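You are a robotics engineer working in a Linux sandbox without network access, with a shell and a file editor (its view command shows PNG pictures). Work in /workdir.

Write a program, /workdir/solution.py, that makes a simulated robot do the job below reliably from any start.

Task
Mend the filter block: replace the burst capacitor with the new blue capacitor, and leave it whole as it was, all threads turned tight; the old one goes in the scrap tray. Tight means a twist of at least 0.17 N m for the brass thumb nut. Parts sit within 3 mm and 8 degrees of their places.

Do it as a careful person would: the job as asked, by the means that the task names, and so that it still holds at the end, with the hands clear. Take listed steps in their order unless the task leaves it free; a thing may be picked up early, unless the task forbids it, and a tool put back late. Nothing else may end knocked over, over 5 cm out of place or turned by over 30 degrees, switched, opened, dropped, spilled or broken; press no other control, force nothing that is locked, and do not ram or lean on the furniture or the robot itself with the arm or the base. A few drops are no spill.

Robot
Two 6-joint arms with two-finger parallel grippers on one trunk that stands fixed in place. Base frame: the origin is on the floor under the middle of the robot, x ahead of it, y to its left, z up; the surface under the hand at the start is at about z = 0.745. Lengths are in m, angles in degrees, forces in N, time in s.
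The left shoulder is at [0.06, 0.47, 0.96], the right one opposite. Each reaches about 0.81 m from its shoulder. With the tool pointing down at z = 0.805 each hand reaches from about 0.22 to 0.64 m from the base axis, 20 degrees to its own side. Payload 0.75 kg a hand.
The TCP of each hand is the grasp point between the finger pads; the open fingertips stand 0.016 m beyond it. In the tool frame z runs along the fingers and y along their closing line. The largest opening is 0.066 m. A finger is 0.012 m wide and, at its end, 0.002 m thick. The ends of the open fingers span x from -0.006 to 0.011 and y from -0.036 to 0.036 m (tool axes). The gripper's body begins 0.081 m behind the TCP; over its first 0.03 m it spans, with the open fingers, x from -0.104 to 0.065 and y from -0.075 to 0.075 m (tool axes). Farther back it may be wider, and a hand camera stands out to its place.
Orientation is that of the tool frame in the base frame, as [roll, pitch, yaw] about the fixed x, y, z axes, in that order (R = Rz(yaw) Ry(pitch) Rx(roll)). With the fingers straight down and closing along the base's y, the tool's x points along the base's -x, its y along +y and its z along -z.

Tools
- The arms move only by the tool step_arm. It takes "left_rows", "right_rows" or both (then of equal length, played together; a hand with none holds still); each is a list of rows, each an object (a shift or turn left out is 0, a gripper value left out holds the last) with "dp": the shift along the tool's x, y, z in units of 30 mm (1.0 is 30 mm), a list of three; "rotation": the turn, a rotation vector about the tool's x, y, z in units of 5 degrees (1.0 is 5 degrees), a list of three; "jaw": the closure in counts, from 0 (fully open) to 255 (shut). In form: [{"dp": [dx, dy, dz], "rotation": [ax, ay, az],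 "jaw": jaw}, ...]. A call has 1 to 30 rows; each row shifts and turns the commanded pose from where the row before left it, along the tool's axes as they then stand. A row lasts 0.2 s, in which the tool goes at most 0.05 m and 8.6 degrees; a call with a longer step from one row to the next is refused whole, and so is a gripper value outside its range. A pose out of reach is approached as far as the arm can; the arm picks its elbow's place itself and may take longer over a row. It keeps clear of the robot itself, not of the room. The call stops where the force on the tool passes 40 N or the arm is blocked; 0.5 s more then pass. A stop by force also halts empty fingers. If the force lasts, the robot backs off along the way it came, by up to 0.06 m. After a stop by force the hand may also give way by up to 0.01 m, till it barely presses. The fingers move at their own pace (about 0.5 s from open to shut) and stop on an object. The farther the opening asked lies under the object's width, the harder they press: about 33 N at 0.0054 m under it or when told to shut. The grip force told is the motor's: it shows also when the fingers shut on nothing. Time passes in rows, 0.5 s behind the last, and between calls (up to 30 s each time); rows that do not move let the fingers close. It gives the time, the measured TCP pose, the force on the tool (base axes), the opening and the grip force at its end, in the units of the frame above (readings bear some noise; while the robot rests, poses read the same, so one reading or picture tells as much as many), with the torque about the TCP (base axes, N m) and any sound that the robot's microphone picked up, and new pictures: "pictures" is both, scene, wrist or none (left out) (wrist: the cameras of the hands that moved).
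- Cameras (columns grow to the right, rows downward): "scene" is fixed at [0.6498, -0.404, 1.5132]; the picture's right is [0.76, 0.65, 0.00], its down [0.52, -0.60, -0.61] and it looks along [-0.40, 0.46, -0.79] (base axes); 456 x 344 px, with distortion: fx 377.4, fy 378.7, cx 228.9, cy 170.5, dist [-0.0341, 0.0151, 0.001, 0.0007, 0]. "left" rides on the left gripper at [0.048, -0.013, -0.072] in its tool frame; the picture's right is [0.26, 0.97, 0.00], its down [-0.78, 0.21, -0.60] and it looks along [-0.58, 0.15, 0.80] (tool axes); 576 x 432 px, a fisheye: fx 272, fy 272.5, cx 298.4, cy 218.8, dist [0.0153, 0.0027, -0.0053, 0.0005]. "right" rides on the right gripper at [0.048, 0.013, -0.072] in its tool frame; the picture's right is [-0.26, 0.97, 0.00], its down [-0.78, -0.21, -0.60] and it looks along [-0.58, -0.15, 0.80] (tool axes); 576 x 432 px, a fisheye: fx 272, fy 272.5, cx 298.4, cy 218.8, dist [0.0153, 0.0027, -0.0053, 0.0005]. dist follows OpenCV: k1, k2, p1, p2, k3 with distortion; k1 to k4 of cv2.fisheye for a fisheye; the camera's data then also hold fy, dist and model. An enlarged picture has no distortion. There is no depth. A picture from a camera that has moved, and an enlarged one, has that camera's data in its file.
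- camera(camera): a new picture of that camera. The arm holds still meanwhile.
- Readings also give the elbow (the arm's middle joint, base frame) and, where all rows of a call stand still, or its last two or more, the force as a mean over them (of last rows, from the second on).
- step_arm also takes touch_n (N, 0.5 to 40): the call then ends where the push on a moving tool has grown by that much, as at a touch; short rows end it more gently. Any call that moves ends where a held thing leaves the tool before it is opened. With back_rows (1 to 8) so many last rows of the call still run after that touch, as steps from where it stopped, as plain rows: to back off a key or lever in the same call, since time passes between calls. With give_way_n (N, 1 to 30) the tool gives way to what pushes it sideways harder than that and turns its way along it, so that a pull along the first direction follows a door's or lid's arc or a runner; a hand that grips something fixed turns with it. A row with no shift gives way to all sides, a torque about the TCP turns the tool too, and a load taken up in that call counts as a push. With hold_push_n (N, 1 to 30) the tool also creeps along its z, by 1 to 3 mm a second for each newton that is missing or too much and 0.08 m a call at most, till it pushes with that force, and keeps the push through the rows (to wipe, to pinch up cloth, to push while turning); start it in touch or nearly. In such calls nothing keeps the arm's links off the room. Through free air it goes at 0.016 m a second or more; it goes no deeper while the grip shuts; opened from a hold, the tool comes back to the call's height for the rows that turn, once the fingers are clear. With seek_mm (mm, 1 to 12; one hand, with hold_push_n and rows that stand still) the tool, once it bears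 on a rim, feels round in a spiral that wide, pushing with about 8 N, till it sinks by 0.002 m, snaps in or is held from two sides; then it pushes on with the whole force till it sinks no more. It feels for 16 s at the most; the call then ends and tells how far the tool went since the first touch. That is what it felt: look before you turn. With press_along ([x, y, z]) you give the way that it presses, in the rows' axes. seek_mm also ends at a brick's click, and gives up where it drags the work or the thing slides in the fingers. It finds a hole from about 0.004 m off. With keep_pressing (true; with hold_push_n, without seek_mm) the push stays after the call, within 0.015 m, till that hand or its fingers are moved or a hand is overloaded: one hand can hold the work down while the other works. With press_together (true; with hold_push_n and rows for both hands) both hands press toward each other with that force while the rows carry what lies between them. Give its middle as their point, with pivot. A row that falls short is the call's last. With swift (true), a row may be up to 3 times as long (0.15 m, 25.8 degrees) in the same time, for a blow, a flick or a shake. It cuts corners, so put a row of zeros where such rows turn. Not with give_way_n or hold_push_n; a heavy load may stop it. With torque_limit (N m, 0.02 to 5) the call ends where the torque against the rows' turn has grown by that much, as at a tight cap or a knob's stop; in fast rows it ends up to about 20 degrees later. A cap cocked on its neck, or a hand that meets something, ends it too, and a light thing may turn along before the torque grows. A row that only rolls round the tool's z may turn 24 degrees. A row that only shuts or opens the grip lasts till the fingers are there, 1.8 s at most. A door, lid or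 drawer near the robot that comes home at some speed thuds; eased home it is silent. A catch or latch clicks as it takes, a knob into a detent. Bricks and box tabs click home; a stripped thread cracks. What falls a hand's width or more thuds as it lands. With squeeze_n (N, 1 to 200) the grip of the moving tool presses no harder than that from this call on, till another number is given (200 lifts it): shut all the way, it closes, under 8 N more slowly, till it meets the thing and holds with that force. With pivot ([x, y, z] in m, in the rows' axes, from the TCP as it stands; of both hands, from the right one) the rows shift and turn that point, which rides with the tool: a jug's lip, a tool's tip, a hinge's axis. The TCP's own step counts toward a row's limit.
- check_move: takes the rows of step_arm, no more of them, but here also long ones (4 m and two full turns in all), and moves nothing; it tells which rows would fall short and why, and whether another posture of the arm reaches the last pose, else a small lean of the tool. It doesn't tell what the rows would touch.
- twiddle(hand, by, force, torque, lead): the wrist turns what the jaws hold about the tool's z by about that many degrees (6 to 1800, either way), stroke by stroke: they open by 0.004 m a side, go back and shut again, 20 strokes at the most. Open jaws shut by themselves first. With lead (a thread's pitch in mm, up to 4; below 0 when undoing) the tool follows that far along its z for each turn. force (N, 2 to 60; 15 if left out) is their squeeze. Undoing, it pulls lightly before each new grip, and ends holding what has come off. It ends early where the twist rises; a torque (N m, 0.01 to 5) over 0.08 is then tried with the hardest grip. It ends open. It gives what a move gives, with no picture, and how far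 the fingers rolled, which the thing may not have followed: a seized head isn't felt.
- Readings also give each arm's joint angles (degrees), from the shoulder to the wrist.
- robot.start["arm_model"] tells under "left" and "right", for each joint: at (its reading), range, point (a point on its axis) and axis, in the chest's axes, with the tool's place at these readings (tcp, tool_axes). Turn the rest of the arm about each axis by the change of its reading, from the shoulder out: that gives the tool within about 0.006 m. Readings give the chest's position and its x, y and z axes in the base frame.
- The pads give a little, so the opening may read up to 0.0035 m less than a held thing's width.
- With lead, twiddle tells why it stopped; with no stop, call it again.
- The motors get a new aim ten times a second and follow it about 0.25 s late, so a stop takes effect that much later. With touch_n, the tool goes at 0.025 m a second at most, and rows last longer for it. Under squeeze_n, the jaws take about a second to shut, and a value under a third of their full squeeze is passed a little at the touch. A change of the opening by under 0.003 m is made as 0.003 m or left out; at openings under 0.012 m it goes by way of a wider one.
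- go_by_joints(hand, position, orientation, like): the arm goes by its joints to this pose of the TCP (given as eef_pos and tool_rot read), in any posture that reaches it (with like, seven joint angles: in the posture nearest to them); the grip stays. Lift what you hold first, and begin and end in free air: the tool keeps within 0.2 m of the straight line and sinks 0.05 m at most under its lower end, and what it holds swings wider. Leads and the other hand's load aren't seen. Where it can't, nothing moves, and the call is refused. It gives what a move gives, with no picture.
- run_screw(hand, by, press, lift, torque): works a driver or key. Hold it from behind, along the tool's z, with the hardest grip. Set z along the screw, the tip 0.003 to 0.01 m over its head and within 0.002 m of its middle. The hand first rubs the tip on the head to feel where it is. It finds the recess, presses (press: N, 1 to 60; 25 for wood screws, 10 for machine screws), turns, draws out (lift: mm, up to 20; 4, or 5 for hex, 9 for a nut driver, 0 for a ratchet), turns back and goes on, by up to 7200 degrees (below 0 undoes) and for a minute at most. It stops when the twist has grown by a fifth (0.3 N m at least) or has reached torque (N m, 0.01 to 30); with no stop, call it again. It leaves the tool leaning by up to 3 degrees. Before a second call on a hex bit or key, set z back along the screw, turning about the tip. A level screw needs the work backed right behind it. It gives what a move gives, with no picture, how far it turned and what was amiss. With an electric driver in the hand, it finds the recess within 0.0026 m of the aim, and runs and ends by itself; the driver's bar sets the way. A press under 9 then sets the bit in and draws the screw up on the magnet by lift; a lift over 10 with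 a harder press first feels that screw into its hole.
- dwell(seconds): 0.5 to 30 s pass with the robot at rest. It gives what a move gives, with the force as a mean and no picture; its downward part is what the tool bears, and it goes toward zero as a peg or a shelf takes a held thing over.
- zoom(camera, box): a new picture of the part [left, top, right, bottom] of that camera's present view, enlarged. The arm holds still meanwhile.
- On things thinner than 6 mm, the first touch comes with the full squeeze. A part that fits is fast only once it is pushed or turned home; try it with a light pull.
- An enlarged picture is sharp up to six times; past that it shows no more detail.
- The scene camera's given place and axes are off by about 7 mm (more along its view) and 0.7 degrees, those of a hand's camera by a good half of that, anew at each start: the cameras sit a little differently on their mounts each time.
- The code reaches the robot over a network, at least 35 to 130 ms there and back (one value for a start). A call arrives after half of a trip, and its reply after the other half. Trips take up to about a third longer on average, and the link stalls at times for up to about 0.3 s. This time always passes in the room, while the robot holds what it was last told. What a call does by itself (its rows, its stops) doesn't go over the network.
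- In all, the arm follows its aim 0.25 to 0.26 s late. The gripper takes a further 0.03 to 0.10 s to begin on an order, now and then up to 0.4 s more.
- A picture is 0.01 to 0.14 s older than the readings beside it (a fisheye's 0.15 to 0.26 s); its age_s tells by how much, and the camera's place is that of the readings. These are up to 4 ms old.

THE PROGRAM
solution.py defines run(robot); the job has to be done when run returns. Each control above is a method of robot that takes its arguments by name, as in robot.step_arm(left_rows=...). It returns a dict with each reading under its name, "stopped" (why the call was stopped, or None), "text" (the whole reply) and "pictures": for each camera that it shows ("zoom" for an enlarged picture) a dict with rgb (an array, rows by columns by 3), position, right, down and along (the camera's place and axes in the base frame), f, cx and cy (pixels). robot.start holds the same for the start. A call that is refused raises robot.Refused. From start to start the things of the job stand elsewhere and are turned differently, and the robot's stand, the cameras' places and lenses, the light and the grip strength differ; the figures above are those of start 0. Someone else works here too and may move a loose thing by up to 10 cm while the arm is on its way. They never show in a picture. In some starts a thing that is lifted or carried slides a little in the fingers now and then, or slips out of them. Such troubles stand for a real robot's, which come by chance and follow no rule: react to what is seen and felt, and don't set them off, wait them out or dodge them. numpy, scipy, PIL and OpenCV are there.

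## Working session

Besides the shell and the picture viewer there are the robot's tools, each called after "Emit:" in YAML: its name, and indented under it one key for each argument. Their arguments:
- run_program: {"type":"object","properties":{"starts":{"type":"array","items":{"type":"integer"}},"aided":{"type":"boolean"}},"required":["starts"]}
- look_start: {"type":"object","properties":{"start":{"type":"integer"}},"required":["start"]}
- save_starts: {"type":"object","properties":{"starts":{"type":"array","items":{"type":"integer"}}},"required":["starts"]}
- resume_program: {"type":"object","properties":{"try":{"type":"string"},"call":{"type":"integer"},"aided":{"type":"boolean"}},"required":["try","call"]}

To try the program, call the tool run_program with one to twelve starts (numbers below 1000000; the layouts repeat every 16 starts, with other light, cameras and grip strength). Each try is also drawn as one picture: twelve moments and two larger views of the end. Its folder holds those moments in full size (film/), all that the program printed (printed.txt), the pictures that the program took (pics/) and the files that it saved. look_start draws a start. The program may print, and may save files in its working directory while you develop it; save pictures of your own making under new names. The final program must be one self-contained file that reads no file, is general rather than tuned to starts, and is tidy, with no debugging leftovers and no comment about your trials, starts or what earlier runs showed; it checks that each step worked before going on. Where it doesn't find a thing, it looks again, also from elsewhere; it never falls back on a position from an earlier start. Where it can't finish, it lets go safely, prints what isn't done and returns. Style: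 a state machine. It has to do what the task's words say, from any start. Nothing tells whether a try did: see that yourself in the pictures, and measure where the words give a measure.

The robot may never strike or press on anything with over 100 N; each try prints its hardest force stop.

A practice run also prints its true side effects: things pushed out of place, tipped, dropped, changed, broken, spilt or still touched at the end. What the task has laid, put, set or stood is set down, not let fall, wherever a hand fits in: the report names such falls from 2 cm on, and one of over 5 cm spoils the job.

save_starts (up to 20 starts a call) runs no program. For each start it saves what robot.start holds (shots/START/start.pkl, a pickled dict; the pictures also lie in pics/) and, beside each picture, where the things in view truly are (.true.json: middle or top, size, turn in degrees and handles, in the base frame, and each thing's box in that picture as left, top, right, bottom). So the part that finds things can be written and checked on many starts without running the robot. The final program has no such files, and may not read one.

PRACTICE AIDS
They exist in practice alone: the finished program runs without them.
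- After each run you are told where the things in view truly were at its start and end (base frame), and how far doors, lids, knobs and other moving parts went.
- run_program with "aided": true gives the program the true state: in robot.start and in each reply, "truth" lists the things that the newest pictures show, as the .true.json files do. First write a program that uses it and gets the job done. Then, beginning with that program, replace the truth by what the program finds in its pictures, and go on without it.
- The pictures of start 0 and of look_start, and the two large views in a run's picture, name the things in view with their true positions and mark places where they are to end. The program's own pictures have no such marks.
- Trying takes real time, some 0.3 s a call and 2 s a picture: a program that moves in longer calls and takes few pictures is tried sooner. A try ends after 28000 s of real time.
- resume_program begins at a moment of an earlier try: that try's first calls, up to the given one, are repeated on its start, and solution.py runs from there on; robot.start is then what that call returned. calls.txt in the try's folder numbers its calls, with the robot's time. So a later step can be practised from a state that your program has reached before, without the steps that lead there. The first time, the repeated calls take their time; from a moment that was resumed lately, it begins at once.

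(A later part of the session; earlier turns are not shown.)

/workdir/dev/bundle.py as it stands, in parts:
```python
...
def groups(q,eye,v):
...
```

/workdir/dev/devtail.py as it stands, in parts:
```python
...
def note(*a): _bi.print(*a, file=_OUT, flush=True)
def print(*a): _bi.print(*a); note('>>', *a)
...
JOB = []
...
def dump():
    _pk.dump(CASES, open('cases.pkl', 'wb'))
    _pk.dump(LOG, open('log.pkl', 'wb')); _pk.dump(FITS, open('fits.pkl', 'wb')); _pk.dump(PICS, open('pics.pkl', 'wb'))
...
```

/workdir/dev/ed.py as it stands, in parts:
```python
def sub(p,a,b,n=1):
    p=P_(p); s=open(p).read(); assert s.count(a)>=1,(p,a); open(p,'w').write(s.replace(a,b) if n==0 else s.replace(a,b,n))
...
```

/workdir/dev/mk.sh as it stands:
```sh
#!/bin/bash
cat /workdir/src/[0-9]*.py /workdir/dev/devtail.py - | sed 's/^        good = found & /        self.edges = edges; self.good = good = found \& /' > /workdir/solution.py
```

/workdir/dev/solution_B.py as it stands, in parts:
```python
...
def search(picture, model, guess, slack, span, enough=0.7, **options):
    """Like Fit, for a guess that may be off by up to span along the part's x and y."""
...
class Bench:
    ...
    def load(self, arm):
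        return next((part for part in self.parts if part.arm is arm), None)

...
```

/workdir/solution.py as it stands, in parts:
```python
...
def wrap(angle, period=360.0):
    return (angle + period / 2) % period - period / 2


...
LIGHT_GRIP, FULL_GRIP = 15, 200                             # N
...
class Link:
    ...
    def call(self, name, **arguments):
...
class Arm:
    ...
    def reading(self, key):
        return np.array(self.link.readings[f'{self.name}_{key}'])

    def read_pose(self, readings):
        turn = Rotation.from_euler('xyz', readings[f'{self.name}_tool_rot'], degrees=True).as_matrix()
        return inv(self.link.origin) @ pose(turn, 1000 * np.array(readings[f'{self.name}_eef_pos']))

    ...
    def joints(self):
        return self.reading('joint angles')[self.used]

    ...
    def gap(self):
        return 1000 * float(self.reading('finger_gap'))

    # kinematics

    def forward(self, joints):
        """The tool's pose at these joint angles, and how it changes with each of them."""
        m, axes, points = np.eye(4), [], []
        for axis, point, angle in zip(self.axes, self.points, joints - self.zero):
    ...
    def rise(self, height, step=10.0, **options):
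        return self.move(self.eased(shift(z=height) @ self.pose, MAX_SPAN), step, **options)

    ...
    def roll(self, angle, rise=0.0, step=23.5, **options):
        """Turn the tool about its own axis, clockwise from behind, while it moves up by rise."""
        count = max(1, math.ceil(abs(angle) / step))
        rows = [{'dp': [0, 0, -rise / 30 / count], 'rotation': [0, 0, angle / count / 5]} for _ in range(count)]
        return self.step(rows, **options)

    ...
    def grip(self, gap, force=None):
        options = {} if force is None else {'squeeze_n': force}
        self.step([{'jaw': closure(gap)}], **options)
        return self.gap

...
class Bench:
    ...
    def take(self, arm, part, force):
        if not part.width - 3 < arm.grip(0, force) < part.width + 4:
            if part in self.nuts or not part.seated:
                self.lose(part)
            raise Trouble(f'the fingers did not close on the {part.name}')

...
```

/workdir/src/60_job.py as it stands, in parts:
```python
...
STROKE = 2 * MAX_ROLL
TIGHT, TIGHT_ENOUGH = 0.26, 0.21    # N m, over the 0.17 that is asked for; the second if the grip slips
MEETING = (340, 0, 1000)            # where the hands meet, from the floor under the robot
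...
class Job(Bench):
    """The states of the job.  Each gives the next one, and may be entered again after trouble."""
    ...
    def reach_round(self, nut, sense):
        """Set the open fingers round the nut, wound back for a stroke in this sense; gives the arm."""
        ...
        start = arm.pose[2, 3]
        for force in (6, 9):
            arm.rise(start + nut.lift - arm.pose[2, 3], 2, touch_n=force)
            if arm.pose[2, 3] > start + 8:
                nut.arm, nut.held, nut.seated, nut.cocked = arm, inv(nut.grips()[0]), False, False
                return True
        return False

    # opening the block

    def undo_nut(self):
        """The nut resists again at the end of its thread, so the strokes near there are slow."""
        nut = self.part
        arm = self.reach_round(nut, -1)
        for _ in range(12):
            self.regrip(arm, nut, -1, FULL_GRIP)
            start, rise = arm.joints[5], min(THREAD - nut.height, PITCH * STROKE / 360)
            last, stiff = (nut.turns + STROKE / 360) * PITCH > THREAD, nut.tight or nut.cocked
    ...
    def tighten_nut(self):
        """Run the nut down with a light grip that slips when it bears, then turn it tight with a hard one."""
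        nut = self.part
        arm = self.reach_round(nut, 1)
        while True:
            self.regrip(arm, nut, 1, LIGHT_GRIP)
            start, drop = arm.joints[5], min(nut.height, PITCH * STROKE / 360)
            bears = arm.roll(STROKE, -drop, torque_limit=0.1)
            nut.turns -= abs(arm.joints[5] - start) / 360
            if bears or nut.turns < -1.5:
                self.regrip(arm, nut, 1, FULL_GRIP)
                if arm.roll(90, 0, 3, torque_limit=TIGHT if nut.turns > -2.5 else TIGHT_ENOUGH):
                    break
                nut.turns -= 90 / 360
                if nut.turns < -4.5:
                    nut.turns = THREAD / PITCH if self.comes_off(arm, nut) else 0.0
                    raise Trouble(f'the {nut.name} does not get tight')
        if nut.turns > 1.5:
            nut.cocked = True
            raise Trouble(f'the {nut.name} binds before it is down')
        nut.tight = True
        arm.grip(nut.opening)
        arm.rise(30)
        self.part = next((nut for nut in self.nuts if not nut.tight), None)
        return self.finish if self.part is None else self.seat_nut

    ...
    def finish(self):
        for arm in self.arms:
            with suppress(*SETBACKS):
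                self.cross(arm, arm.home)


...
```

Emit:
run_program:
  starts: [420,421,422,423,424,425,426,427]
  aided: true

```text
start 420: the program ran to its end; ended at 891 s after 599 calls; force stops 0; side effects: none; picture: runs/059_start420/film.png
truly, at the start (base frame, m): grey filter cover middle [0.425, -0.02, 0.8], turned -90.0 degrees; blue capacitor middle [0.411, 0.217, 0.768], turned 60.0 degrees; brass thumb nut middle [0.425, 0.044, 0.823], turned -90.0 degrees; brass thumb nut middle [0.425, -0.084, 0.823], turned -90.0 degrees; scrap tray top [0.448, -0.245, 0.761], turned -90.0 degrees; filter block middle [0.453, -0.02, 0.793], turned -90.0 degrees; scrap tray middle [0.448, -0.245, 0.769], turned -90.0 degrees; filter board middle [0.438, -0.02, 0.761], turned -90.0 degrees; blackened fuse middle [0.587, 0.165, 0.779], turned -90.0 degrees; speaker plug middle [0.578, -0.22, 0.752], turned -177.0 degrees; spare preamp valve middle [0.635, 0.195, 0.798], turned -90.0 degrees; dummy load middle [0.658, -0.14, 0.781], turned -90.0 degrees; spare rectifier valve middle [0.63, 0.31, 0.815], turned -90.0 degrees; valve rack middle [0.615, 0.25, 0.756], turned -90.0 degrees; spare power valve middle [0.63, 0.37, 0.817], turned -90.0 degrees
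truly, at the end (base frame, m): grey filter cover middle [0.426, -0.017, 0.8], turned -90.0 degrees; brass thumb nut middle [0.425, 0.046, 0.823], turned 112.0 degrees; brass thumb nut middle [0.425, -0.082, 0.823], turned 101.0 degrees; burst capacitor middle [0.469, -0.233, 0.772], turned -61.0 degrees; scrap tray top [0.448, -0.244, 0.761], turned -90.0 degrees; scrap tray middle [0.448, -0.244, 0.769], turned -90.0 degrees; speaker plug middle [0.578, -0.22, 0.752], turned -177.0 degrees; glass fuse middle [0.587, 0.21, 0.779], turned -90.0 degrees; speaker lead middle [0.624, -0.365, 0.748]; valve rack middle [0.615, 0.25, 0.756], turned -90.0 degrees; blackened fuse middle [0.587, 0.165, 0.779], turned -90.0 degrees; spare preamp valve middle [0.635, 0.195, 0.798], turned -90.0 degrees; filter block middle [0.453, -0.018, 0.793], turned -90.0 degrees; filter board middle [0.438, -0.019, 0.761], turned -90.0 degrees
truly, parts that move: test button slides from 0 (shut) to 2 (open) mm: -0 at the start, -0 to -0 on the way, -0 at the end; bench outlet switch turns from -12 (shut) to 12 (open) degrees: -12 at the start, -12 to -12 on the way, -12 at the end; valve type knob turns from -50 (shut) to 100 (open) degrees: -0 at the start, -0 to -0 on the way, -0 at the end
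put_aside: the right nut is not in the fingers

start 421: the program ran to its end; ended at 775 s after 508 calls; force stops 0; side effects: none; picture: runs/059_start421/film.png
truly, at the start (base frame, m): grey filter cover middle [0.375, 0.13, 0.8], turned -90.0 degrees; blue capacitor middle [0.339, 0.267, 0.768], turned 44.0 degrees; brass thumb nut middle [0.375, 0.194, 0.823], turned -90.0 degrees; brass thumb nut middle [0.375, 0.066, 0.823], turned -90.0 degrees; scrap tray top [0.398, -0.095, 0.761], turned -90.0 degrees; spare rectifier valve middle [0.58, 0.46, 0.815], turned -90.0 degrees; scrap tray middle [0.398, -0.095, 0.769], turned -90.0 degrees; spare power valve middle [0.58, 0.52, 0.817], turned -90.0 degrees; spare preamp valve middle [0.585, 0.345, 0.798], turned -90.0 degrees; filter block middle [0.403, 0.13, 0.793], turned -90.0 degrees; valve rack middle [0.565, 0.4, 0.756], turned -90.0 degrees; filter board middle [0.388, 0.13, 0.761], turned -90.0 degrees; speaker plug middle [0.528, -0.07, 0.752], turned -177.0 degrees; valve type knob middle [0.711, 0.42, 0.829], turned to -0.0 degrees (shut -50.0, open 100.0); glass beaker middle [0.63, 0.605, 0.8], turned -90.0 degrees; valve tester switch middle [0.714, 0.5, 0.823], turned to -12.0 degrees (shut -12.0, open 12.0)
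truly, at the end (base frame, m): grey filter cover middle [0.374, 0.131, 0.8], turned -90.0 degrees; brass thumb nut middle [0.375, 0.195, 0.823], turned 147.0 degrees; brass thumb nut middle [0.374, 0.067, 0.823], turned 123.0 degrees; burst capacitor middle [0.375, -0.077, 0.772], turned -151.0 degrees; scrap tray top [0.398, -0.095, 0.761], turned -90.0 degrees; blackened fuse middle [0.537, 0.315, 0.779], turned -90.0 degrees; spare rectifier valve middle [0.58, 0.46, 0.815], turned -90.0 degrees; filter block middle [0.402, 0.131, 0.793], turned -90.0 degrees; valve rack middle [0.565, 0.4, 0.756], turned -90.0 degrees; filter board middle [0.388, 0.13, 0.761], turned -90.0 degrees; spare power valve middle [0.58, 0.52, 0.817], turned -90.0 degrees; scrap tray middle [0.398, -0.095, 0.769], turned -90.0 degrees; rectifier retainer middle [0.623, -0.537, 0.857], turned to -0.0 degrees (shut 0.0, open 14.0); speaker lead middle [0.574, -0.215, 0.748]; rectifier valve middle [0.637, -0.547, 0.833], turned -91.0 degrees; fuse cap middle [0.594, -0.65, 0.896], turned -91.0 degrees
truly, parts that move: valve type knob turns from -50 (shut) to 100 (open) degrees: -0 at the start, -0 to -0 on the way, -0 at the end; valve tester switch turns from -12 (shut) to 12 (open) degrees: -12 at the start, -12 to -12 on the way, -12 at the end; test button slides from 0 (shut) to 2 (open) mm: -0 at the start, -0 to -0 on the way, -0 at the end; bench outlet switch turns from -12 (shut) to 12 (open) degrees: -12 at the start, -12 to -12 on the way, -12 at the end; rectifier retainer turns from 0 (shut) to 14 (open) degrees: -0 at the start, -0 to -0 on the way, -0 at the end; amplifier power switch turns from -18 (shut) to 18 (open) degrees: -18 at the start, -18 to -18 on the way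, -18 at the end

start 422: the program ran to its end; ended at 835 s after 552 calls; force stops 0; side effects: none; picture: runs/059_start422/film.png
truly, at the start (base frame, m): grey filter cover middle [0.425, 0.03, 0.8], turned -90.0 degrees; blue capacitor middle [0.35, 0.137, 0.768], turned -171.0 degrees; brass thumb nut middle [0.425, 0.094, 0.823], turned -90.0 degrees; brass thumb nut middle [0.425, -0.034, 0.823], turned -90.0 degrees; scrap tray top [0.448, -0.195, 0.761], turned -90.0 degrees; filter block middle [0.453, 0.03, 0.793], turned -90.0 degrees; filter board middle [0.438, 0.03, 0.761], turned -90.0 degrees; scrap tray middle [0.448, -0.195, 0.769], turned -90.0 degrees; spare preamp valve middle [0.635, 0.245, 0.798], turned -90.0 degrees; valve rack middle [0.615, 0.3, 0.756], turned -90.0 degrees; spare rectifier valve middle [0.63, 0.36, 0.815], turned -90.0 degrees
truly, at the end (base frame, m): grey filter cover middle [0.425, 0.028, 0.8], turned -90.0 degrees; brass thumb nut middle [0.425, 0.093, 0.823], turned 109.0 degrees; brass thumb nut middle [0.424, -0.035, 0.823], turned 154.0 degrees; burst capacitor middle [0.467, -0.211, 0.772], turned 120.0 degrees; scrap tray top [0.448, -0.195, 0.761], turned -90.0 degrees; scrap tray middle [0.448, -0.195, 0.769], turned -90.0 degrees; glass fuse middle [0.587, 0.26, 0.779], turned -90.0 degrees; blackened fuse middle [0.587, 0.215, 0.779], turned -90.0 degrees; valve rack middle [0.615, 0.3, 0.756], turned -90.0 degrees; speaker lead middle [0.624, -0.315, 0.748]; spare preamp valve middle [0.635, 0.245, 0.798], turned -90.0 degrees; speaker plug middle [0.578, -0.17, 0.752], turned -177.0 degrees; filter block middle [0.453, 0.029, 0.793], turned -90.0 degrees; filter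 board middle [0.438, 0.03, 0.761], turned -90.0 degrees
truly, parts that move: test button slides from 0 (shut) to 2 (open) mm: -0 at the start, -0 to -0 on the way, -0 at the end; valve type knob turns from -50 (shut) to 100 (open) degrees: -0 at the start, -0 to -0 on the way, -0 at the end; bench outlet switch turns from -12 (shut) to 12 (open) degrees: -12 at the start, -12 to -12 on the way, -12 at the end

start 423: the program ran to its end; ended at 1046 s after 679 calls; force stops 0; side effects: none; picture: runs/059_start423/film.png
truly, at the start (base frame, m): grey filter cover middle [0.375, -0.02, 0.8], turned -90.0 degrees; blue capacitor middle [0.356, 0.11, 0.768], turned 76.0 degrees; brass thumb nut middle [0.375, 0.044, 0.823], turned -90.0 degrees; brass thumb nut middle [0.375, -0.084, 0.823], turned -90.0 degrees; scrap tray top [0.398, -0.245, 0.761], turned -90.0 degrees; scrap tray middle [0.398, -0.245, 0.769], turned -90.0 degrees; filter block middle [0.403, -0.02, 0.793], turned -90.0 degrees; filter board middle [0.388, -0.02, 0.761], turned -90.0 degrees; speaker plug middle [0.528, -0.22, 0.752], turned -177.0 degrees; dummy load middle [0.607, -0.14, 0.781], turned -90.0 degrees; speaker lead middle [0.574, -0.365, 0.748]; amplifier plug middle [0.705, -0.028, 0.793], turned -90.0 degrees; amplifier cord middle [0.661, -0.378, 0.768]; bench outlet switch middle [0.709, 0.05, 0.784], turned to -12.0 degrees (shut -12.0, open 12.0); spare preamp valve middle [0.585, 0.195, 0.798], turned -90.0 degrees
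truly, at the end (base frame, m): grey filter cover middle [0.375, -0.021, 0.8], turned -90.0 degrees; brass thumb nut middle [0.375, 0.043, 0.823], turned 112.0 degrees; brass thumb nut middle [0.375, -0.085, 0.823], turned -113.0 degrees; burst capacitor middle [0.416, -0.26, 0.772], turned -60.0 degrees; scrap tray top [0.398, -0.246, 0.761], turned -90.0 degrees; scrap tray middle [0.398, -0.246, 0.769], turned -90.0 degrees; spare rectifier valve middle [0.58, 0.31, 0.815], turned -90.0 degrees; speaker plug middle [0.528, -0.22, 0.752], turned -177.0 degrees; speaker lead middle [0.574, -0.365, 0.748]; glass fuse middle [0.537, 0.21, 0.779], turned -90.0 degrees; valve rack middle [0.565, 0.25, 0.756], turned -90.0 degrees; blackened fuse middle [0.537, 0.165, 0.779], turned -90.0 degrees; spare preamp valve middle [0.585, 0.195, 0.798], turned -90.0 degrees; amplifier cord middle [0.661, -0.378, 0.768]; filter block middle [0.403, -0.021, 0.793], turned -90.0 degrees; filter board middle [0.388, -0.021, 0.761], turned -90.0 degrees
truly, parts that move: bench outlet switch turns from -12 (shut) to 12 (open) degrees: -12 at the start, -12 to -12 on the way, -12 at the end; test button slides from 0 (shut) to 2 (open) mm: -0 at the start, -0 to -0 on the way, -0 at the end; valve type knob turns from -50 (shut) to 100 (open) degrees: -0 at the start, -0 to -0 on the way, -0 at the end
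seat_nut: the right hand was stopped: stopped in row 4 (right hand): the held thing left the tool; the commanded pose is now the measured one
seat_nut: the right hand was stopped: stopped in row 5 (right hand): the held thing left the tool; the commanded pose is now the measured one
seat_nut: the right nut is upside down
seat_nut: the right hand was stopped: stopped in row 5 (right hand): the held thing left the tool; the commanded pose is now the measured one

start 424: the program ran to its end; ended at 838 s after 558 calls; force stops 0; side effects: none; picture: runs/059_start424/film.png
truly, at the start (base frame, m): grey filter cover middle [0.375, 0.03, 0.8], turned -90.0 degrees; blue capacitor middle [0.293, 0.071, 0.768], turned -38.0 degrees; brass thumb nut middle [0.375, 0.094, 0.823], turned -90.0 degrees; brass thumb nut middle [0.375, -0.034, 0.823], turned -90.0 degrees; scrap tray top [0.398, -0.195, 0.761], turned -90.0 degrees; scrap tray middle [0.398, -0.195, 0.769], turned -90.0 degrees; filter block middle [0.403, 0.03, 0.793], turned -90.0 degrees; filter board middle [0.388, 0.03, 0.761], turned -90.0 degrees; speaker plug middle [0.528, -0.17, 0.752], turned -177.0 degrees; dummy load middle [0.608, -0.09, 0.781], turned -90.0 degrees; spare preamp valve middle [0.585, 0.245, 0.798], turned -90.0 degrees; spare rectifier valve middle [0.58, 0.36, 0.815], turned -90.0 degrees; valve rack middle [0.565, 0.3, 0.756], turned -90.0 degrees; speaker lead middle [0.574, -0.315, 0.748]; spare power valve middle [0.58, 0.42, 0.817], turned -90.0 degrees
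truly, at the end (base frame, m): grey filter cover middle [0.375, 0.028, 0.8], turned -90.0 degrees; brass thumb nut middle [0.374, 0.093, 0.823], turned 127.0 degrees; brass thumb nut middle [0.374, -0.035, 0.823], turned 158.0 degrees; burst capacitor middle [0.419, -0.207, 0.772], turned -60.0 degrees; scrap tray top [0.398, -0.195, 0.761], turned -90.0 degrees; scrap tray middle [0.398, -0.195, 0.769], turned -90.0 degrees; spare rectifier valve middle [0.58, 0.36, 0.815], turned -90.0 degrees; glass fuse middle [0.537, 0.26, 0.779], turned -90.0 degrees; blackened fuse middle [0.537, 0.215, 0.779], turned -90.0 degrees; valve rack middle [0.565, 0.3, 0.756], turned -90.0 degrees; speaker lead middle [0.574, -0.315, 0.748]; spare preamp valve middle [0.585, 0.245, 0.798], turned -90.0 degrees; speaker plug middle [0.528, -0.17, 0.752], turned -177.0 degrees; filter block middle [0.402, 0.029, 0.793], turned -90.0 degrees; amplifier cord middle [0.661, -0.328, 0.768]; filter board middle [0.388, 0.03, 0.761], turned -90.0 degrees
truly, parts that move: test button slides from 0 (shut) to 2 (open) mm: -0 at the start, -0 to -0 on the way, -0 at the end; valve type knob turns from -50 (shut) to 100 (open) degrees: -0 at the start, -0 to -0 on the way, -0 at the end; bench outlet switch turns from -12 (shut) to 12 (open) degrees: -12 at the start, -12 to -12 on the way, -12 at the end

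start 425: the program ran to its end; ended at 848 s after 546 calls; force stops 0; side effects: none; picture: runs/059_start425/film.png
truly, at the start (base frame, m): grey filter cover middle [0.425, 0.18, 0.8], turned -90.0 degrees; blue capacitor middle [0.344, 0.121, 0.768], turned -176.0 degrees; brass thumb nut middle [0.425, 0.244, 0.823], turned -90.0 degrees; brass thumb nut middle [0.425, 0.116, 0.823], turned -90.0 degrees; scrap tray top [0.448, -0.045, 0.761], turned -90.0 degrees; scrap tray middle [0.448, -0.045, 0.769], turned -90.0 degrees; filter block middle [0.453, 0.18, 0.793], turned -90.0 degrees; filter board middle [0.438, 0.18, 0.761], turned -90.0 degrees; speaker plug middle [0.578, -0.02, 0.752], turned -177.0 degrees; spare preamp valve middle [0.635, 0.395, 0.798], turned -90.0 degrees
truly, at the end (base frame, m): grey filter cover middle [0.425, 0.18, 0.8], turned -90.0 degrees; brass thumb nut middle [0.425, 0.244, 0.823], turned 154.0 degrees; brass thumb nut middle [0.425, 0.116, 0.823], turned 157.0 degrees; burst capacitor middle [0.426, -0.033, 0.772], turned -151.0 degrees; scrap tray top [0.448, -0.045, 0.761], turned -90.0 degrees; filter block middle [0.453, 0.18, 0.793], turned -90.0 degrees; filter board middle [0.438, 0.18, 0.761], turned -90.0 degrees; spare rectifier valve middle [0.63, 0.51, 0.815], turned -90.0 degrees; valve rack middle [0.615, 0.45, 0.756], turned -90.0 degrees; spare power valve middle [0.63, 0.57, 0.817], turned -90.0 degrees; rectifier retainer middle [0.673, -0.488, 0.857], turned to -0.0 degrees (shut 0.0, open 14.0); fuse cap middle [0.644, -0.6, 0.896], turned -91.0 degrees; scrap tray middle [0.448, -0.045, 0.769], turned -90.0 degrees; left power valve retainer middle [0.672, -0.554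, 0.857], turned to -0.0 degrees (shut 0.0, open 14.0); rectifier valve middle [0.687, -0.497, 0.833], turned -91.0 degrees
truly, parts that move: test button slides from 0 (shut) to 2 (open) mm: -0 at the start, -0 to -0 on the way, -0 at the end; valve type knob turns from -50 (shut) to 100 (open) degrees: -0 at the start, -0 to -0 on the way, -0 at the end; bench outlet switch turns from -12 (shut) to 12 (open) degrees: -12 at the start, -12 to -12 on the way, -12 at the end; rectifier retainer turns from 0 (shut) to 14 (open) degrees: -0 at the start, -0 to -0 on the way, -0 at the end; left power valve retainer turns from 0 (shut) to 14 (open) degrees: -0 at the start, -0 to -0 on the way, -0 at the end

start 426: the program ran to its end; ended at 829 s after 555 calls; force stops 0; side effects: none; picture: runs/059_start426/film.png
truly, at the start (base frame, m): grey filter cover middle [0.425, 0.13, 0.8], turned -90.0 degrees; blue capacitor middle [0.411, 0.295, 0.768], turned -63.0 degrees; brass thumb nut middle [0.425, 0.194, 0.823], turned -90.0 degrees; brass thumb nut middle [0.425, 0.066, 0.823], turned -90.0 degrees; scrap tray top [0.448, -0.095, 0.761], turned -90.0 degrees; scrap tray middle [0.448, -0.095, 0.769], turned -90.0 degrees; glass fuse middle [0.587, 0.36, 0.779], turned -90.0 degrees; filter block middle [0.453, 0.13, 0.793], turned -90.0 degrees; blackened fuse middle [0.587, 0.315, 0.779], turned -90.0 degrees; spare rectifier valve middle [0.63, 0.46, 0.815], turned -90.0 degrees; filter board middle [0.438, 0.13, 0.761], turned -90.0 degrees; spare preamp valve middle [0.635, 0.345, 0.798], turned -90.0 degrees; speaker plug middle [0.578, -0.07, 0.752], turned -177.0 degrees; spare power valve middle [0.63, 0.52, 0.817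], turned -90.0 degrees; valve rack middle [0.615, 0.4, 0.756], turned -90.0 degrees; dummy load middle [0.658, 0.01, 0.781], turned -90.0 degrees
truly, at the end (base frame, m): grey filter cover middle [0.425, 0.128, 0.8], turned -90.0 degrees; brass thumb nut middle [0.425, 0.193, 0.823], turned 160.0 degrees; brass thumb nut middle [0.424, 0.065, 0.823], turned 109.0 degrees; burst capacitor middle [0.42, -0.083, 0.772], turned -150.0 degrees; scrap tray top [0.448, -0.095, 0.761], turned -90.0 degrees; glass fuse middle [0.587, 0.36, 0.779], turned -90.0 degrees; blackened fuse middle [0.587, 0.315, 0.779], turned -90.0 degrees; filter block middle [0.453, 0.129, 0.793], turned -90.0 degrees; filter board middle [0.438, 0.13, 0.761], turned -90.0 degrees; spare rectifier valve middle [0.63, 0.46, 0.815], turned -90.0 degrees; spare preamp valve middle [0.635, 0.345, 0.798], turned -90.0 degrees; valve rack middle [0.615, 0.4, 0.756], turned -90.0 degrees; scrap tray middle [0.448, -0.095, 0.769], turned -90.0 degrees; rectifier retainer middle [0.673, -0.537, 0.857], turned to -0.0 degrees (shut 0.0, open 14.0); speaker lead middle [0.624, -0.215, 0.748]; fuse cap middle [0.644, -0.65, 0.896], turned -91.0 degrees
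truly, parts that move: valve type knob turns from -50 (shut) to 100 (open) degrees: -0 at the start, -0 to -0 on the way, -0 at the end; test button slides from 0 (shut) to 2 (open) mm: -0 at the start, -0 to -0 on the way, -0 at the end; bench outlet switch turns from -12 (shut) to 12 (open) degrees: -12 at the start, -12 to -12 on the way, -12 at the end; rectifier retainer turns from 0 (shut) to 14 (open) degrees: -0 at the start, -0 to -0 on the way, -0 at the end

start 427: the program ran to its end; ended at 859 s after 533 calls; force stops 0; side effects: none; picture: runs/059_start427/film.png
truly, at the start (base frame, m): grey filter cover middle [0.375, 0.08, 0.8], turned -90.0 degrees; blue capacitor middle [0.294, 0.128, 0.768], turned 177.0 degrees; brass thumb nut middle [0.375, 0.144, 0.823], turned -90.0 degrees; brass thumb nut middle [0.375, 0.016, 0.823], turned -90.0 degrees; scrap tray top [0.398, -0.145, 0.761], turned -90.0 degrees; scrap tray middle [0.398, -0.145, 0.769], turned -90.0 degrees; filter block middle [0.403, 0.08, 0.793], turned -90.0 degrees; filter board middle [0.388, 0.08, 0.761], turned -90.0 degrees; glass fuse middle [0.537, 0.31, 0.779], turned -90.0 degrees; spare preamp valve middle [0.585, 0.295, 0.798], turned -90.0 degrees; speaker plug middle [0.528, -0.12, 0.752], turned -177.0 degrees; spare rectifier valve middle [0.58, 0.41, 0.815], turned -90.0 degrees; valve rack middle [0.565, 0.35, 0.756], turned -90.0 degrees; dummy load middle [0.607, -0.04, 0.781], turned -90.0 degrees; speaker lead middle [0.574, -0.265, 0.748]; test button middle [0.717, 0.255, 0.822], slid to -0.0 (shut 0.0, open 0.002)
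truly, at the end (base frame, m): grey filter cover middle [0.375, 0.079, 0.8], turned -90.0 degrees; brass thumb nut middle [0.375, 0.144, 0.823], turned 124.0 degrees; brass thumb nut middle [0.374, 0.016, 0.823], turned 111.0 degrees; burst capacitor middle [0.415, -0.159, 0.772], turned 120.0 degrees; scrap tray top [0.398, -0.145, 0.761], turned -90.0 degrees; glass fuse middle [0.537, 0.31, 0.779], turned -90.0 degrees; spare rectifier valve middle [0.58, 0.41, 0.815], turned -90.0 degrees; spare power valve middle [0.58, 0.47, 0.817], turned -90.0 degrees; scrap tray middle [0.398, -0.145, 0.769], turned -90.0 degrees; blackened fuse middle [0.537, 0.265, 0.779], turned -90.0 degrees; valve rack middle [0.565, 0.35, 0.756], turned -90.0 degrees; spare preamp valve middle [0.585, 0.295, 0.798], turned -90.0 degrees; speaker lead middle [0.574, -0.265, 0.748]; filter block middle [0.403, 0.079, 0.793], turned -90.0 degrees; filter board middle [0.388, 0.08, 0.761], turned -90.0 degrees; speaker plug middle [0.528, -0.12, 0.752], turned -177.0 degrees
truly, parts that move: test button slides from 0 (shut) to 2 (open) mm: -0 at the start, -0 to -0 on the way, -0 at the end; valve type knob turns from -50 (shut) to 100 (open) degrees: -0 at the start, -0 to -0 on the way, -0 at the end; bench outlet switch turns from -12 (shut) to 12 (open) degrees: -12 at the start, -12 to -12 on the way, -12 at the end; rectifier retainer turns from 0 (shut) to 14 (open) degrees: -0 at the start, -0 to -0 on the way, -0 at the end; valve tester switch turns from -12 (shut) to 12 (open) degrees: -12 at the start, -12 to -12 on the way, -12 at the end
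```

```bash
cd /workdir && cat > dev/t59.py <<'EOF'
import glob, sys, numpy as np, re
import matplotlib
EOF
cat > dev/t59.py <<'EOF'
import glob, sys, numpy as np, re
for d in sorted(glob.glob(f'/workdir/runs/{sys.argv[1]}_start*')):
    T=open(d+'/trace.txt').read().split('\n')
    for l in T:
        if l.startswith('NOPROBE'): print(d[-4:], l)
        if l.startswith('PROBE'):
            r=eval(l[l.index('['):]); y0=float(l.split()[3])
            print(d[-3:], l.split()[1][0], ' '.join(f"{'?' if y is None else int((y0-y+180)%360-180)}:{int(round(-100*t))}" for j,t,y in r), '| j', round(r[1][0]-r[-1][0]))
EOF
python3 dev/t59.py 059
```

```text
420 r -31:12 -28:-7 -24:-12 -22:-10 -21:-11 -19:-14 -17:-13 -15:-19 -14:-21 -12:-21 -10:-21 -9:-27 -7:-27 -6:-27 -4:-29 -3:-31 -3:0 -3:-4 -3:-4 -3:-8 -3:-10 -4:-13 -4:-11 -4:-10 -4:-9 | j -48
420 l -29:4 -25:-7 -23:-6 -21:-8 -20:-8 -18:-8 -16:-7 -14:-13 -12:-13 -11:-12 -9:-14 -8:-18 -6:-22 -5:-22 -4:-22 -3:-23 -2:-29 -1:-29 0:-29 1:-38 2:-37 | j 37
421 r -36:9 -25:-7 -23:-6 -21:-9 -19:-9 -17:-9 -15:-12 -13:-6 -11:-9 -9:-9 -7:-14 -5:-11 -3:-16 -1:-12 1:-13 3:-16 | j 27
421 l -37:4 -25:-2 -23:-3 -21:-4 -19:-5 -17:-5 -15:-7 -13:-13 -12:-13 -9:-11 -7:-14 -6:-21 -4:-24 -2:-20 -1:-27 1:-31 2:-35 | j 29
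422 r -29:6 -25:-8 -23:-6 -21:-10 -19:-10 -17:-12 -16:-11 -14:-12 -13:-14 -13:-9 -13:-8 -13:0 -13:4 -13:-10 -12:-13 -11:-17 -9:-16 -8:-21 -6:-25 -4:-21 -3:-32 -1:-33 1:-40 2:-39 | j -44
422 l -29:6 -25:-6 -24:-7 -22:-6 -20:-5 -20:-6 -20:-5 -20:-1 -21:-5 -20:-10 -18:-11 -16:-10 -14:-12 -12:-13 -10:-15 -9:-17 -7:-21 -5:-20 -3:-26 -1:-25 0:-31 1:-35 3:-41 | j 42
423 r -28:9 -25:-4 -25:-4 -23:-11 -21:-10 -19:-6 -18:-9 -18:-6 -18:-9 -17:-10 -15:-8 -13:-8 -11:-7 -9:-7 -7:-13 -5:-10 -3:-14 -1:-11 0:-13 2:-12 | j -36
423 l -28:4 -24:-5 -23:-4 -21:-8 -19:-9 -17:-7 -15:-8 -13:-10 -12:-11 -10:-13 -8:-16 -7:-14 -5:-23 -4:-24 -3:-22 -2:-29 -1:-30 0:-30 2:-35 | j 33
424 r -30:8 -26:-8 -24:-6 -23:-9 -21:-7 -20:-7 -19:-8 -17:-9 -17:-10 -15:-14 -13:-9 -12:-12 -10:-12 -9:-14 -8:-19 -7:-18 -7:-19 -7:-17 -5:-19 -4:-24 -4:-23 -3:-26 -2:-24 -1:-30 0:-30 | j -46
424 l -30:7 -25:-7 -23:-3 -21:-8 -19:-8 -17:-11 -15:-11 -13:-10 -12:-18 -10:-12 -8:-14 -7:-21 -7:-19 -6:-23 -5:-25 -5:-25 -4:-24 -3:-26 -3:-25 -2:-33 -2:-18 -2:-23 -1:-30 -1:2 -1:4 | j 46
425 r -30:6 -24:-3 -22:-7 -20:-6 -19:-8 -17:-7 -15:-8 -13:-9 -12:-9 -12:-6 -12:-4 -12:0 -12:-1 -11:-11 -9:-11 -8:-9 -6:-14 -4:-18 -3:-22 -2:-25 0:-29 2:-34 | j 40
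425 l -37:9 -25:-5 -23:-5 -21:-8 -19:-8 -17:-4 -15:-9 -13:-8 -11:-8 -9:-11 -7:-10 -5:-12 -3:-12 -1:-14 1:-11 2:-13 | j 28
426 r -30:8 -28:-5 -24:-4 -22:-6 -21:-7 -19:-8 -17:-11 -17:-11 -15:-8 -13:-12 -12:-17 -10:-14 -8:-20 -7:-20 -6:-25 -5:-28 -3:-25 -2:-32 -1:-36 1:-42 2:-41 | j 39
426 l -30:8 -26:-6 -24:-4 -22:-8 -21:-7 -20:-8 -18:-10 -17:-7 -15:-10 -14:-5 -13:-15 -11:-10 -10:-11 -8:-12 -7:-12 -6:-14 -5:-13 -4:-19 -4:-20 -3:-22 -2:-27 -1:-23 -1:-23 0:-27 1:-29 | j 45
427 r -41:7 -25:-8 -23:-9 -21:-10 -19:-10 -17:-11 -15:-15 -13:-15 -11:-15 -9:-18 -7:-21 -6:-21 -4:-27 -3:-30 -1:-32 0:-32 1:-36 2:-41 | j 32
427 l -37:7 -24:-8 -23:-8 -21:-12 -19:-12 -17:-11 -15:-10 -13:-8 -11:-13 -10:-15 -8:-22 -6:-18 -5:-25 -4:-22 -3:-30 -1:-34 1:-39 1:-37 3:-44 | j 34
```

```bash
cd /workdir; python3 - <<'EOF'
import glob,re
for d in sorted(glob.glob('/workdir/runs/059_start*')):
    T=open(d+'/trace.txt').read().split('\n')
    for i,l in enumerate(T):
        if 'torqu=0.26' in l or 'torqu=0.21' in l:
            g=lambda s:(re.search(r' j=(\S+)',s).group(1),re.search(r'tw=(\S+)',s).group(1),re.search(r'gap=(\S+) (.*)',s).groups())
            k=i-1
            while 'torqu=0.1 ' not in T[k]: k-=1
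            print(d[-3:], l.split()[2], l.split()[0], 'light',g(T[k]),'grip',g(T[i-1])[:2],g(T[i-1])[2][0],'hard',g(l))
EOF
```

```text
420 l #341 light ('-126', '-0.17', ('22.8', 'stopped in row 14 ')) grip ('159', '-0.03') 23.5 hard ('139', '-0.14', ('22.3', 'stopped in row 8  '))
420 r #416 light ('150', '-0.14', ('22.6', 'stopped in row 14 ')) grip ('-160', '0.08') 22.8 hard ('-155', '0.05', ('22.6', 'stopped in row 3  '))
421 l #291 light ('-142', '-0.24', ('22.7', 'stopped in row 14 ')) grip ('159', '-0.01') 23.0 hard ('154', '-0.05', ('23.0', 'stopped in row 3  '))
421 l #364 light ('-114', '-0.23', ('23.0', 'stopped in row 14 ')) grip ('160', '-0.04') 22.3 hard ('151', '-0.07', ('22.3', 'stopped in row 4  '))
422 l #287 light ('-135', '-0.25', ('22.7', 'stopped in row 14 ')) grip ('160', '0.01') 23.8 hard ('132', '-0.27', ('22.1', 'stopped in row 11 '))
422 r #367 light ('139', '-0.20', ('23.0', 'stopped in row 14 ')) grip ('-160', '-0.10') 23.5 hard ('-158', '-0.22', ('23.8', 'stopped in row 3  '))
423 l #330 light ('-126', '-0.16', ('22.6', 'stopped in row 14 ')) grip ('160', '-0.11') 23.8 hard ('141', '-0.19', ('22.2', 'stopped in row 8  '))
423 r #518 light ('141', '-0.06', ('22.6', 'stopped in row 14 ')) grip ('-160', '-0.05') 23.8 hard ('-158', '-0.26', ('23.8', 'stopped in row 3  '))
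424 l #298 light ('-114', '-0.24', ('22.6', 'stopped in row 14 ')) grip ('160', '-0.13') 22.6 hard ('153', '-0.29', ('22.2', 'stopped in row 4  '))
424 r #364 light ('131', '-0.18', ('22.6', 'stopped in row 14 ')) grip ('-160', '-0.07') 23.8 hard ('-128', '-0.19', ('22.2', 'stopped in row 12 '))
425 l #310 light ('-107', '0.07', ('21.9', 'stopped in row 14 ')) grip ('160', '0.07') 22.2 hard ('158', '-0.08', ('22.2', 'stopped in row 3  '))
425 l #388 light ('-140', '-0.16', ('22.7', 'stopped in row 14 ')) grip ('160', '-0.01') 23.8 hard ('157', '-0.24', ('23.8', 'stopped in row 3  '))
426 l #304 light ('-92', '-0.12', ('22.6', 'stopped in row 12 ')) grip ('160', '-0.00') 23.8 hard ('154', '-0.13', ('23.8', 'stopped in row 3  '))
426 l #378 light ('-134', '-0.19', ('22.9', 'stopped in row 14 ')) grip ('160', '-0.03') 23.8 hard ('134', '-0.33', ('22.3', 'stopped in row 10 '))
427 l #300 light ('-106', '-0.16', ('22.4', 'stopped in row 13 ')) grip ('158', '0.10') 22.4 hard ('147', '-0.03', ('22.4', 'stopped in row 5  '))
427 l #378 light ('-124', '-0.17', ('22.8', 'stopped in row 14 ')) grip ('160', '-0.11') 23.4 hard ('144', '-0.06', ('22.1', 'stopped in row 7  '))
```

```bash
cd /workdir && cat > dev/t60.py <<'EOF'
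import pickle, glob, re, sys, numpy as np
for d in sorted(glob.glob(f'/workdir/runs/{sys.argv[1]}_start*')):
    L=pickle.load(open(d+'/log.pkl','rb')); T=open(d+'/trace.txt').read().split('\n')
    st=[(l.split()[1],int(l.split()[-1])) for l in T if l.startswith('==')]
    ks=[i for i,(n,c) in enumerate(st) if n=='tighten_nut']
    cov=None
    for side,k in zip('lr',ks):
        a,b=st[k][1],st[k+1][1]
        def yaw(rng):
            for i in rng:
                o=L[i][3]
                c=[x for x in o.get('truth',[]) if 'cover' in x['name']]
                n=[x for x in o.get('truth',[]) if 'nut' in x['name'] and x['centre'][2]>.82 and c and (x['centre'][1]-c[0]['centre'][1])*(1 if side=='l' else -1)>.05]
                if n: return n[0]['yaw']
        y0=yaw(range(a,b)); y1=yaw(range(b,len(L)))
        P=[l for l in T if l.startswith('PROBE '+('left' if side=='l' else 'right'))]
        s=''
        if P:
            r=eval(P[0][P[0].index('['):]); yp=float(P[0].split()[3])
            near=[-t for j,t,y in r if y is not None and abs((yp-y+180)%360-180)<=1.5]
            s=f'probe y {yp} torque {np.mean(near) if near else float("nan"):.2f}'
        rolls=[]
        for i in range(a,b):
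            n,_,kw,o=L[i]
            h='left' if 'left_rows' in kw else 'right'
            if n=='step_arm' and kw.get('torque_limit') in (0.1,0.26,0.21):
                j=i-1
                while h+'_joint angles' not in L[j][3]: j-=1
                rolls.append(abs(round(o[h+'_joint angles'][6]-L[j][3][h+'_joint angles'][6])))
        print(d[-3:], side, y0, y1, 'diff', None if None in (y0,y1) else round((y0-y1)%360), rolls[6:], s)
EOF
python3 dev/t60.py 059; grep -n "#36[0-9] " runs/059_start421/trace.txt | cut -c1-200
```

```text
420 l 145.0 114.0 diff 31 [286, 20] probe y 114.0 torque -0.32
420 r 128.0 97.0 diff 31 [310, 5] probe y 97.0 torque nan
421 l 174.0 149.0 diff 25 [302, 6] probe y 149.0 torque -0.29
421 r 143.0 126.0 diff 17 [274, 9] probe y 126.0 torque -0.12
422 l 142.0 112.0 diff 30 [294, 28] probe y 112.0 torque -0.30
422 r 172.0 156.0 diff 16 [299, 2] probe y 156.0 torque -0.36
423 l 142.0 114.0 diff 28 [286, 19] probe y 114.0 torque -0.30
423 r -97.0 -111.0 diff 14 [301, 2] probe y -111.0 torque -0.12
424 l 142.0 125.0 diff 17 [273, 6] probe y 125.0 torque -0.08
424 r 173.0 158.0 diff 15 [291, 31] probe y 158.0 torque -0.30
425 l 172.0 156.0 diff 16 [266, 2] probe y 156.0 torque -0.12
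425 r 171.0 159.0 diff 12 [299, 3] probe y 159.0 torque -0.29
426 l 172.0 161.0 diff 11 [252, 6] probe y 161.0 torque -0.26
426 r 143.0 111.0 diff 32 [294, 25] probe y 111.0 torque -0.39
427 l 143.0 127.0 diff 16 [266, 11] probe y 127.0 torque -0.37
427 r 144.0 113.0 diff 31 [284, 16] probe y 113.0 torque -0.33
387:  #360 t=657 l grip/regrip n=1  p=[  0.  -62.3  16.6] tilt=[-0.5  0.8] j=-113 sp=515 F=[-0.3, 2.3, -0.3] tw=-0.02 gap=37.8  
388:  #361 t=658 l play/regrip n=3  p=[  0.1 -63.7  17. ] tilt=[-0.5  0.4] j=-113 sp=515 F=[0.0, -1.2, -1.2] tw=0.01 gap=37.8  
389:  #362 t=661 l roll/regrip n=12 torqu=0.3 p=[  0.2 -64.8  18.1] tilt=[-0.3  0.1] j=160 sp=515 F=[1.8, -2.2, -1.4] tw=-0.04 gap=37.8  
390:  #363 t=662 l grip/take n=1 squee=200 p=[  0.2 -65.2  18.3] tilt=[-0.1  0.1] j=160 sp=515 F=[1.8, -3.0, -0.1] tw=-0.04 gap=22.3  
391:  #364 t=664 l roll/tighten_nut n=30 torqu=0.26 p=[  0.8 -65.7  18.3] tilt=[-0.1 -0.2] j=151 sp=514 F=[0.3, -0.6, 0.1] tw=-0.07 gap=22.3 stopped in row 4  
392:  #365 t=664 l grip/tighten_nut n=1  p=[  0.8 -65.9  18.3] tilt=[-0.1 -0.3] j=151 sp=514 F=[0.6, -1.6, 0.3] tw=-0.06 gap=38.2  
393:  #366 t=666 l play/tighten_nut n=3  p=[ -0.5 -64.3  44.5] tilt=[-0.4  0.2] j=152 sp=519 F=[-0.3, 0.3, -1.7] tw=-0.04 gap=38.2  
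395:  #367 t=666 l play/cross n=1  p=[  0.4 -64.5  52.4] tilt=[-1.1  0. ] j=152 sp=520 F=[-1.0, 0.5, -2.4] tw=-0.04 gap=38.2  
396:  #368 t=670 l play/cross n=17  p=[-88.  256.5 152. ] tilt=[ 1.  -1.5] j=18 sp=310 F=[1.5, -1.5, 0.2] tw=0.04 gap=38.2  
397:  #369 t=672 r play/cross n=3  p=[ -81.5 -521.9  145.3] tilt=[-1.  -0.5] j=20 sp=320 F=[-2.4, -1.2, -1.8] tw=0.02 gap=65.9  
```

```bash
cd /workdir && cat > dev/t61.py <<'EOF'
import pickle, glob, re, sys, numpy as np
from scipy.spatial.transform import Rotation as R
for d in sorted(glob.glob(f'/workdir/runs/{sys.argv[1]}_start*')):
    L=pickle.load(open(d+'/log.pkl','rb')); T=open(d+'/trace.txt').read().split('\n')
    fin=[int(l.split()[-1]) for l in T if l.startswith('== finish')][0]
    side=iter('rl'); out=''
    for i in range(fin,len(L)):
        n,_,kw,o=L[i]
        if n=='step_arm' and kw.get('squeeze_n')==200:
            s=next(side); h='left' if 'left_rows' in kw else 'right'
            def yaw(o):
                c=[x for x in o.get('truth',[]) if 'cover' in x['name']]
                n=[x for x in o.get('truth',[]) if 'nut' in x['name'] and c and (x['centre'][1]-c[0]['centre'][1])*(1 if s=='l' else -1)>.05]
                return n[0]['yaw'] if n else np.nan
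            def tw(o): return np.array(o[h+'_wrist_torque'])@R.from_euler('xyz',o[h+'_tool_rot'],degrees=True).as_matrix()[:,2]
            y0=yaw(L[i-2][3]); j0=o[h+'_joint angles'][6]
            out=f"{d[-3:]} {s} grip {tw(o):.2f} gap {1000*o[h+'_finger_gap']:.1f} |"
            k=i+1
            while L[k][0]=='step_arm' and L[k][2][h+'_rows'][0]['rotation'][2]<0:
                p=L[k][3]
                out+=f" j{abs(p[h+'_joint angles'][6]-j0):.0f} nut{(yaw(L[k+1][3])-y0+180)%360-180:.0f} {tw(p):.2f} g{1000*p[h+'_finger_gap']:.1f} |"; k+=2
            print(out)
EOF
python3 dev/t61.py 059
```

```text
420 r grip -0.13 gap 23.0 | j14 nut0 0.20 g22.1 | j30 nut0 0.03 g22.1 | j44 nut0 0.11 g19.7 | j59 nut6 0.27 g18.5 | j74 nut30 0.15 g16.6 |
420 l grip 0.06 gap 22.1 | j14 nut14 0.12 g22.1 | j29 nut29 0.04 g22.1 |
421 r grip -0.08 gap 23.0 | j14 nut7 0.14 g22.3 | j29 nut21 0.09 g22.0 | j44 nut36 0.08 g22.0 |
421 l grip -0.02 gap 23.8 | j15 nut0 0.04 g22.3 | j29 nut7 0.21 g22.0 | j45 nut22 0.04 g22.0 | j60 nut37 0.04 g22.0 |
422 r grip 0.01 gap 23.5 | j14 nut14 0.16 g23.5 | j29 nut29 0.06 g23.5 |
422 l grip 0.02 gap 23.5 | j14 nut14 0.13 g23.5 | j29 nut29 0.07 g23.5 |
423 r grip -0.10 gap 23.0 | j14 nut13 0.17 g23.4 | j29 nut28 0.09 g23.4 |
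423 l grip -0.04 gap 22.2 | j14 nut13 0.16 g22.2 | j29 nut28 0.04 g22.2 |
424 r grip 0.02 gap 23.0 | j14 nut14 0.13 g23.0 | j30 nut30 0.08 g23.0 |
424 l grip -0.03 gap 22.6 | j13 nut0 0.32 g22.2 | j29 nut15 0.16 g22.2 | j44 nut30 0.06 g22.2 |
425 r grip -0.04 gap 23.5 | j14 nut14 0.11 g23.5 | j30 nut29 0.09 g23.5 |
425 l grip -0.09 gap 22.6 | j14 nut11 0.11 g22.2 | j29 nut22 0.05 g21.8 | j44 nut37 0.12 g21.8 |
426 r grip 0.01 gap 22.9 | j14 nut15 0.13 g22.9 | j30 nut30 0.08 g22.9 |
426 l grip 0.02 gap 22.9 | j14 nut14 0.08 g22.9 | j29 nut30 0.11 g22.9 |
427 r grip -0.12 gap 22.1 | j14 nut10 0.16 g22.1 | j29 nut26 0.10 g22.1 | j44 nut41 0.09 g22.1 |
427 l grip -0.08 gap 22.4 | j13 nut6 0.25 g22.1 | j29 nut22 0.06 g22.1 | j44 nut37 0.07 g22.1 |
```

```bash
cd /workdir && cp -r src dev/src_v8 && python3 - <<'EOF'
exec(open('/workdir/dev/ed.py').read())
sub('40', '''        return 1000 * float(self.reading('finger_gap'))
''', '''        return 1000 * float(self.reading('finger_gap'))

    @property
    def twist(self):
        """The torque (N m) with which the hand turns what it holds, clockwise from behind."""
        return -float(self.reading('wrist_torque') @ (self.link.origin @ self.read_pose(self.link.readings))[:3, 2])
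''')
sub('60', '''TIGHT, TIGHT_ENOUGH = 0.26, 0.21    # N m, over the 0.17 that is asked for; the second if the grip slips''',
          '''TIGHT, TIGHT_ENOUGH = 0.33, 0.27    # N m as read, for the 0.17 that is asked for; the second if the grip slips''')
sub('60', '''                if arm.roll(90, 0, 3, torque_limit=TIGHT if nut.turns > -2.5 else TIGHT_ENOUGH):
                    break
                nut.turns -= 90 / 360
''', '''                if self.turn_home(arm, nut) > TIGHT_ENOUGH:
                    break
''')
sub('60', '''    # opening the block
''', '''    def turn_home(self, arm, nut):
        """Turn the gripped nut on, step by step, till it is tight or the grip slips; gives the highest
        twist that it bore at rest.  A stop on torque would not do, as the wrist then springs back."""
        most = 0.0
        for _ in range(28):
            arm.roll(2.5)
            nut.turns -= 2.5 / 360
            twists = [arm.twist]
            while len(twists) < 3 and np.mean(twists) > max(most, TIGHT_ENOUGH):
                self.link.call('dwell', seconds=0.5)
                twists.append(arm.twist)
            most = max(most, np.mean(twists))
            if most > TIGHT or (most > TIGHT_ENOUGH and twists[-1] < most / 2) or arm.gap < nut.width - 3:
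                break
        return most

    # opening the block
''')
EOF
sed -i '/^Arm.twist = /d' dev/devtail.py
cat > dev/probe.py <<'EOF'

def probe(J, nut):
    def yaw(arm):
        o = J.link.call('camera', camera=arm.name)
        at = J.link.origin @ nut.home
        n = [x for x in o.get('truth', []) if 'nut' in x['name'] and abs(1000 * x['centre'][1] - at[1, 3]) < 20]
        return n[0]['yaw'] if n else None
    def state(arm):
        tw = [arm.twist]
        J.link.call('dwell', seconds=0.5); tw.append(arm.twist)
        y = yaw(arm)
        return (round(float(arm.joints[5]), 1), round(float(np.mean(tw)), 2), y)
    arm = J.reach_round(nut, 1)
    y0 = yaw(arm)
    if y0 is None: return note('NOPROBE', nut.name)
    arm.roll(150)
    J.take(arm, nut, FULL_GRIP)
    for cycle in range(2):
        for k in range(8):
            arm.roll(-15, 0, 5)
            y = yaw(arm)
            if y is not None and wrap(y - y0) > 22: break
        rows = [state(arm)]
        for k in range(18):
            y = rows[-1][2]
            arm.roll(3.0 if y is None else max(3.0, wrap(y - y0) - 17), 0, 5)
            rows.append(state(arm))
            if rows[-1][1] > 0.3: break
        note('PROBE', nut.name, y0, rows)
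    arm.grip(nut.opening); arm.rise(30)
_run0 = run
def run(robot):
    try:
        JOB[:] = [Job(robot)]; J = JOB[0]; J.run()
        for nut in J.nuts[::-1]:
            if nut.tight and J.new.seated: probe(J, nut)
        J.finish()
    except Exception:
        note(_tb.format_exc())
    finally:
        dump()
EOF
dev/mk.sh < dev/probe.py && python3 -c "import ast;ast.parse(open('/workdir/solution.py').read())"; sed -n '/def tighten_nut/,/trouble and the end/p' src/60_job.py
```

```text
    def tighten_nut(self):
        """Run the nut down with a light grip that slips when it bears, then turn it tight with a hard one."""
        nut = self.part
        arm = self.reach_round(nut, 1)
        while True:
            self.regrip(arm, nut, 1, LIGHT_GRIP)
            start, drop = arm.joints[5], min(nut.height, PITCH * STROKE / 360)
            bears = arm.roll(STROKE, -drop, torque_limit=0.1)
            nut.turns -= abs(arm.joints[5] - start) / 360
            if bears or nut.turns < -1.5:
                self.regrip(arm, nut, 1, FULL_GRIP)
                if self.turn_home(arm, nut) > TIGHT_ENOUGH:
                    break
                if nut.turns < -4.5:
                    nut.turns = THREAD / PITCH if self.comes_off(arm, nut) else 0.0
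                    raise Trouble(f'the {nut.name} does not get tight')
        if nut.turns > 1.5:
            nut.cocked = True
            raise Trouble(f'the {nut.name} binds before it is down')
        nut.tight = True
        arm.grip(nut.opening)
        arm.rise(30)
        self.part = next((nut for nut in self.nuts if not nut.tight), None)
        return self.finish if self.part is None else self.seat_nut

    # trouble and the end
```

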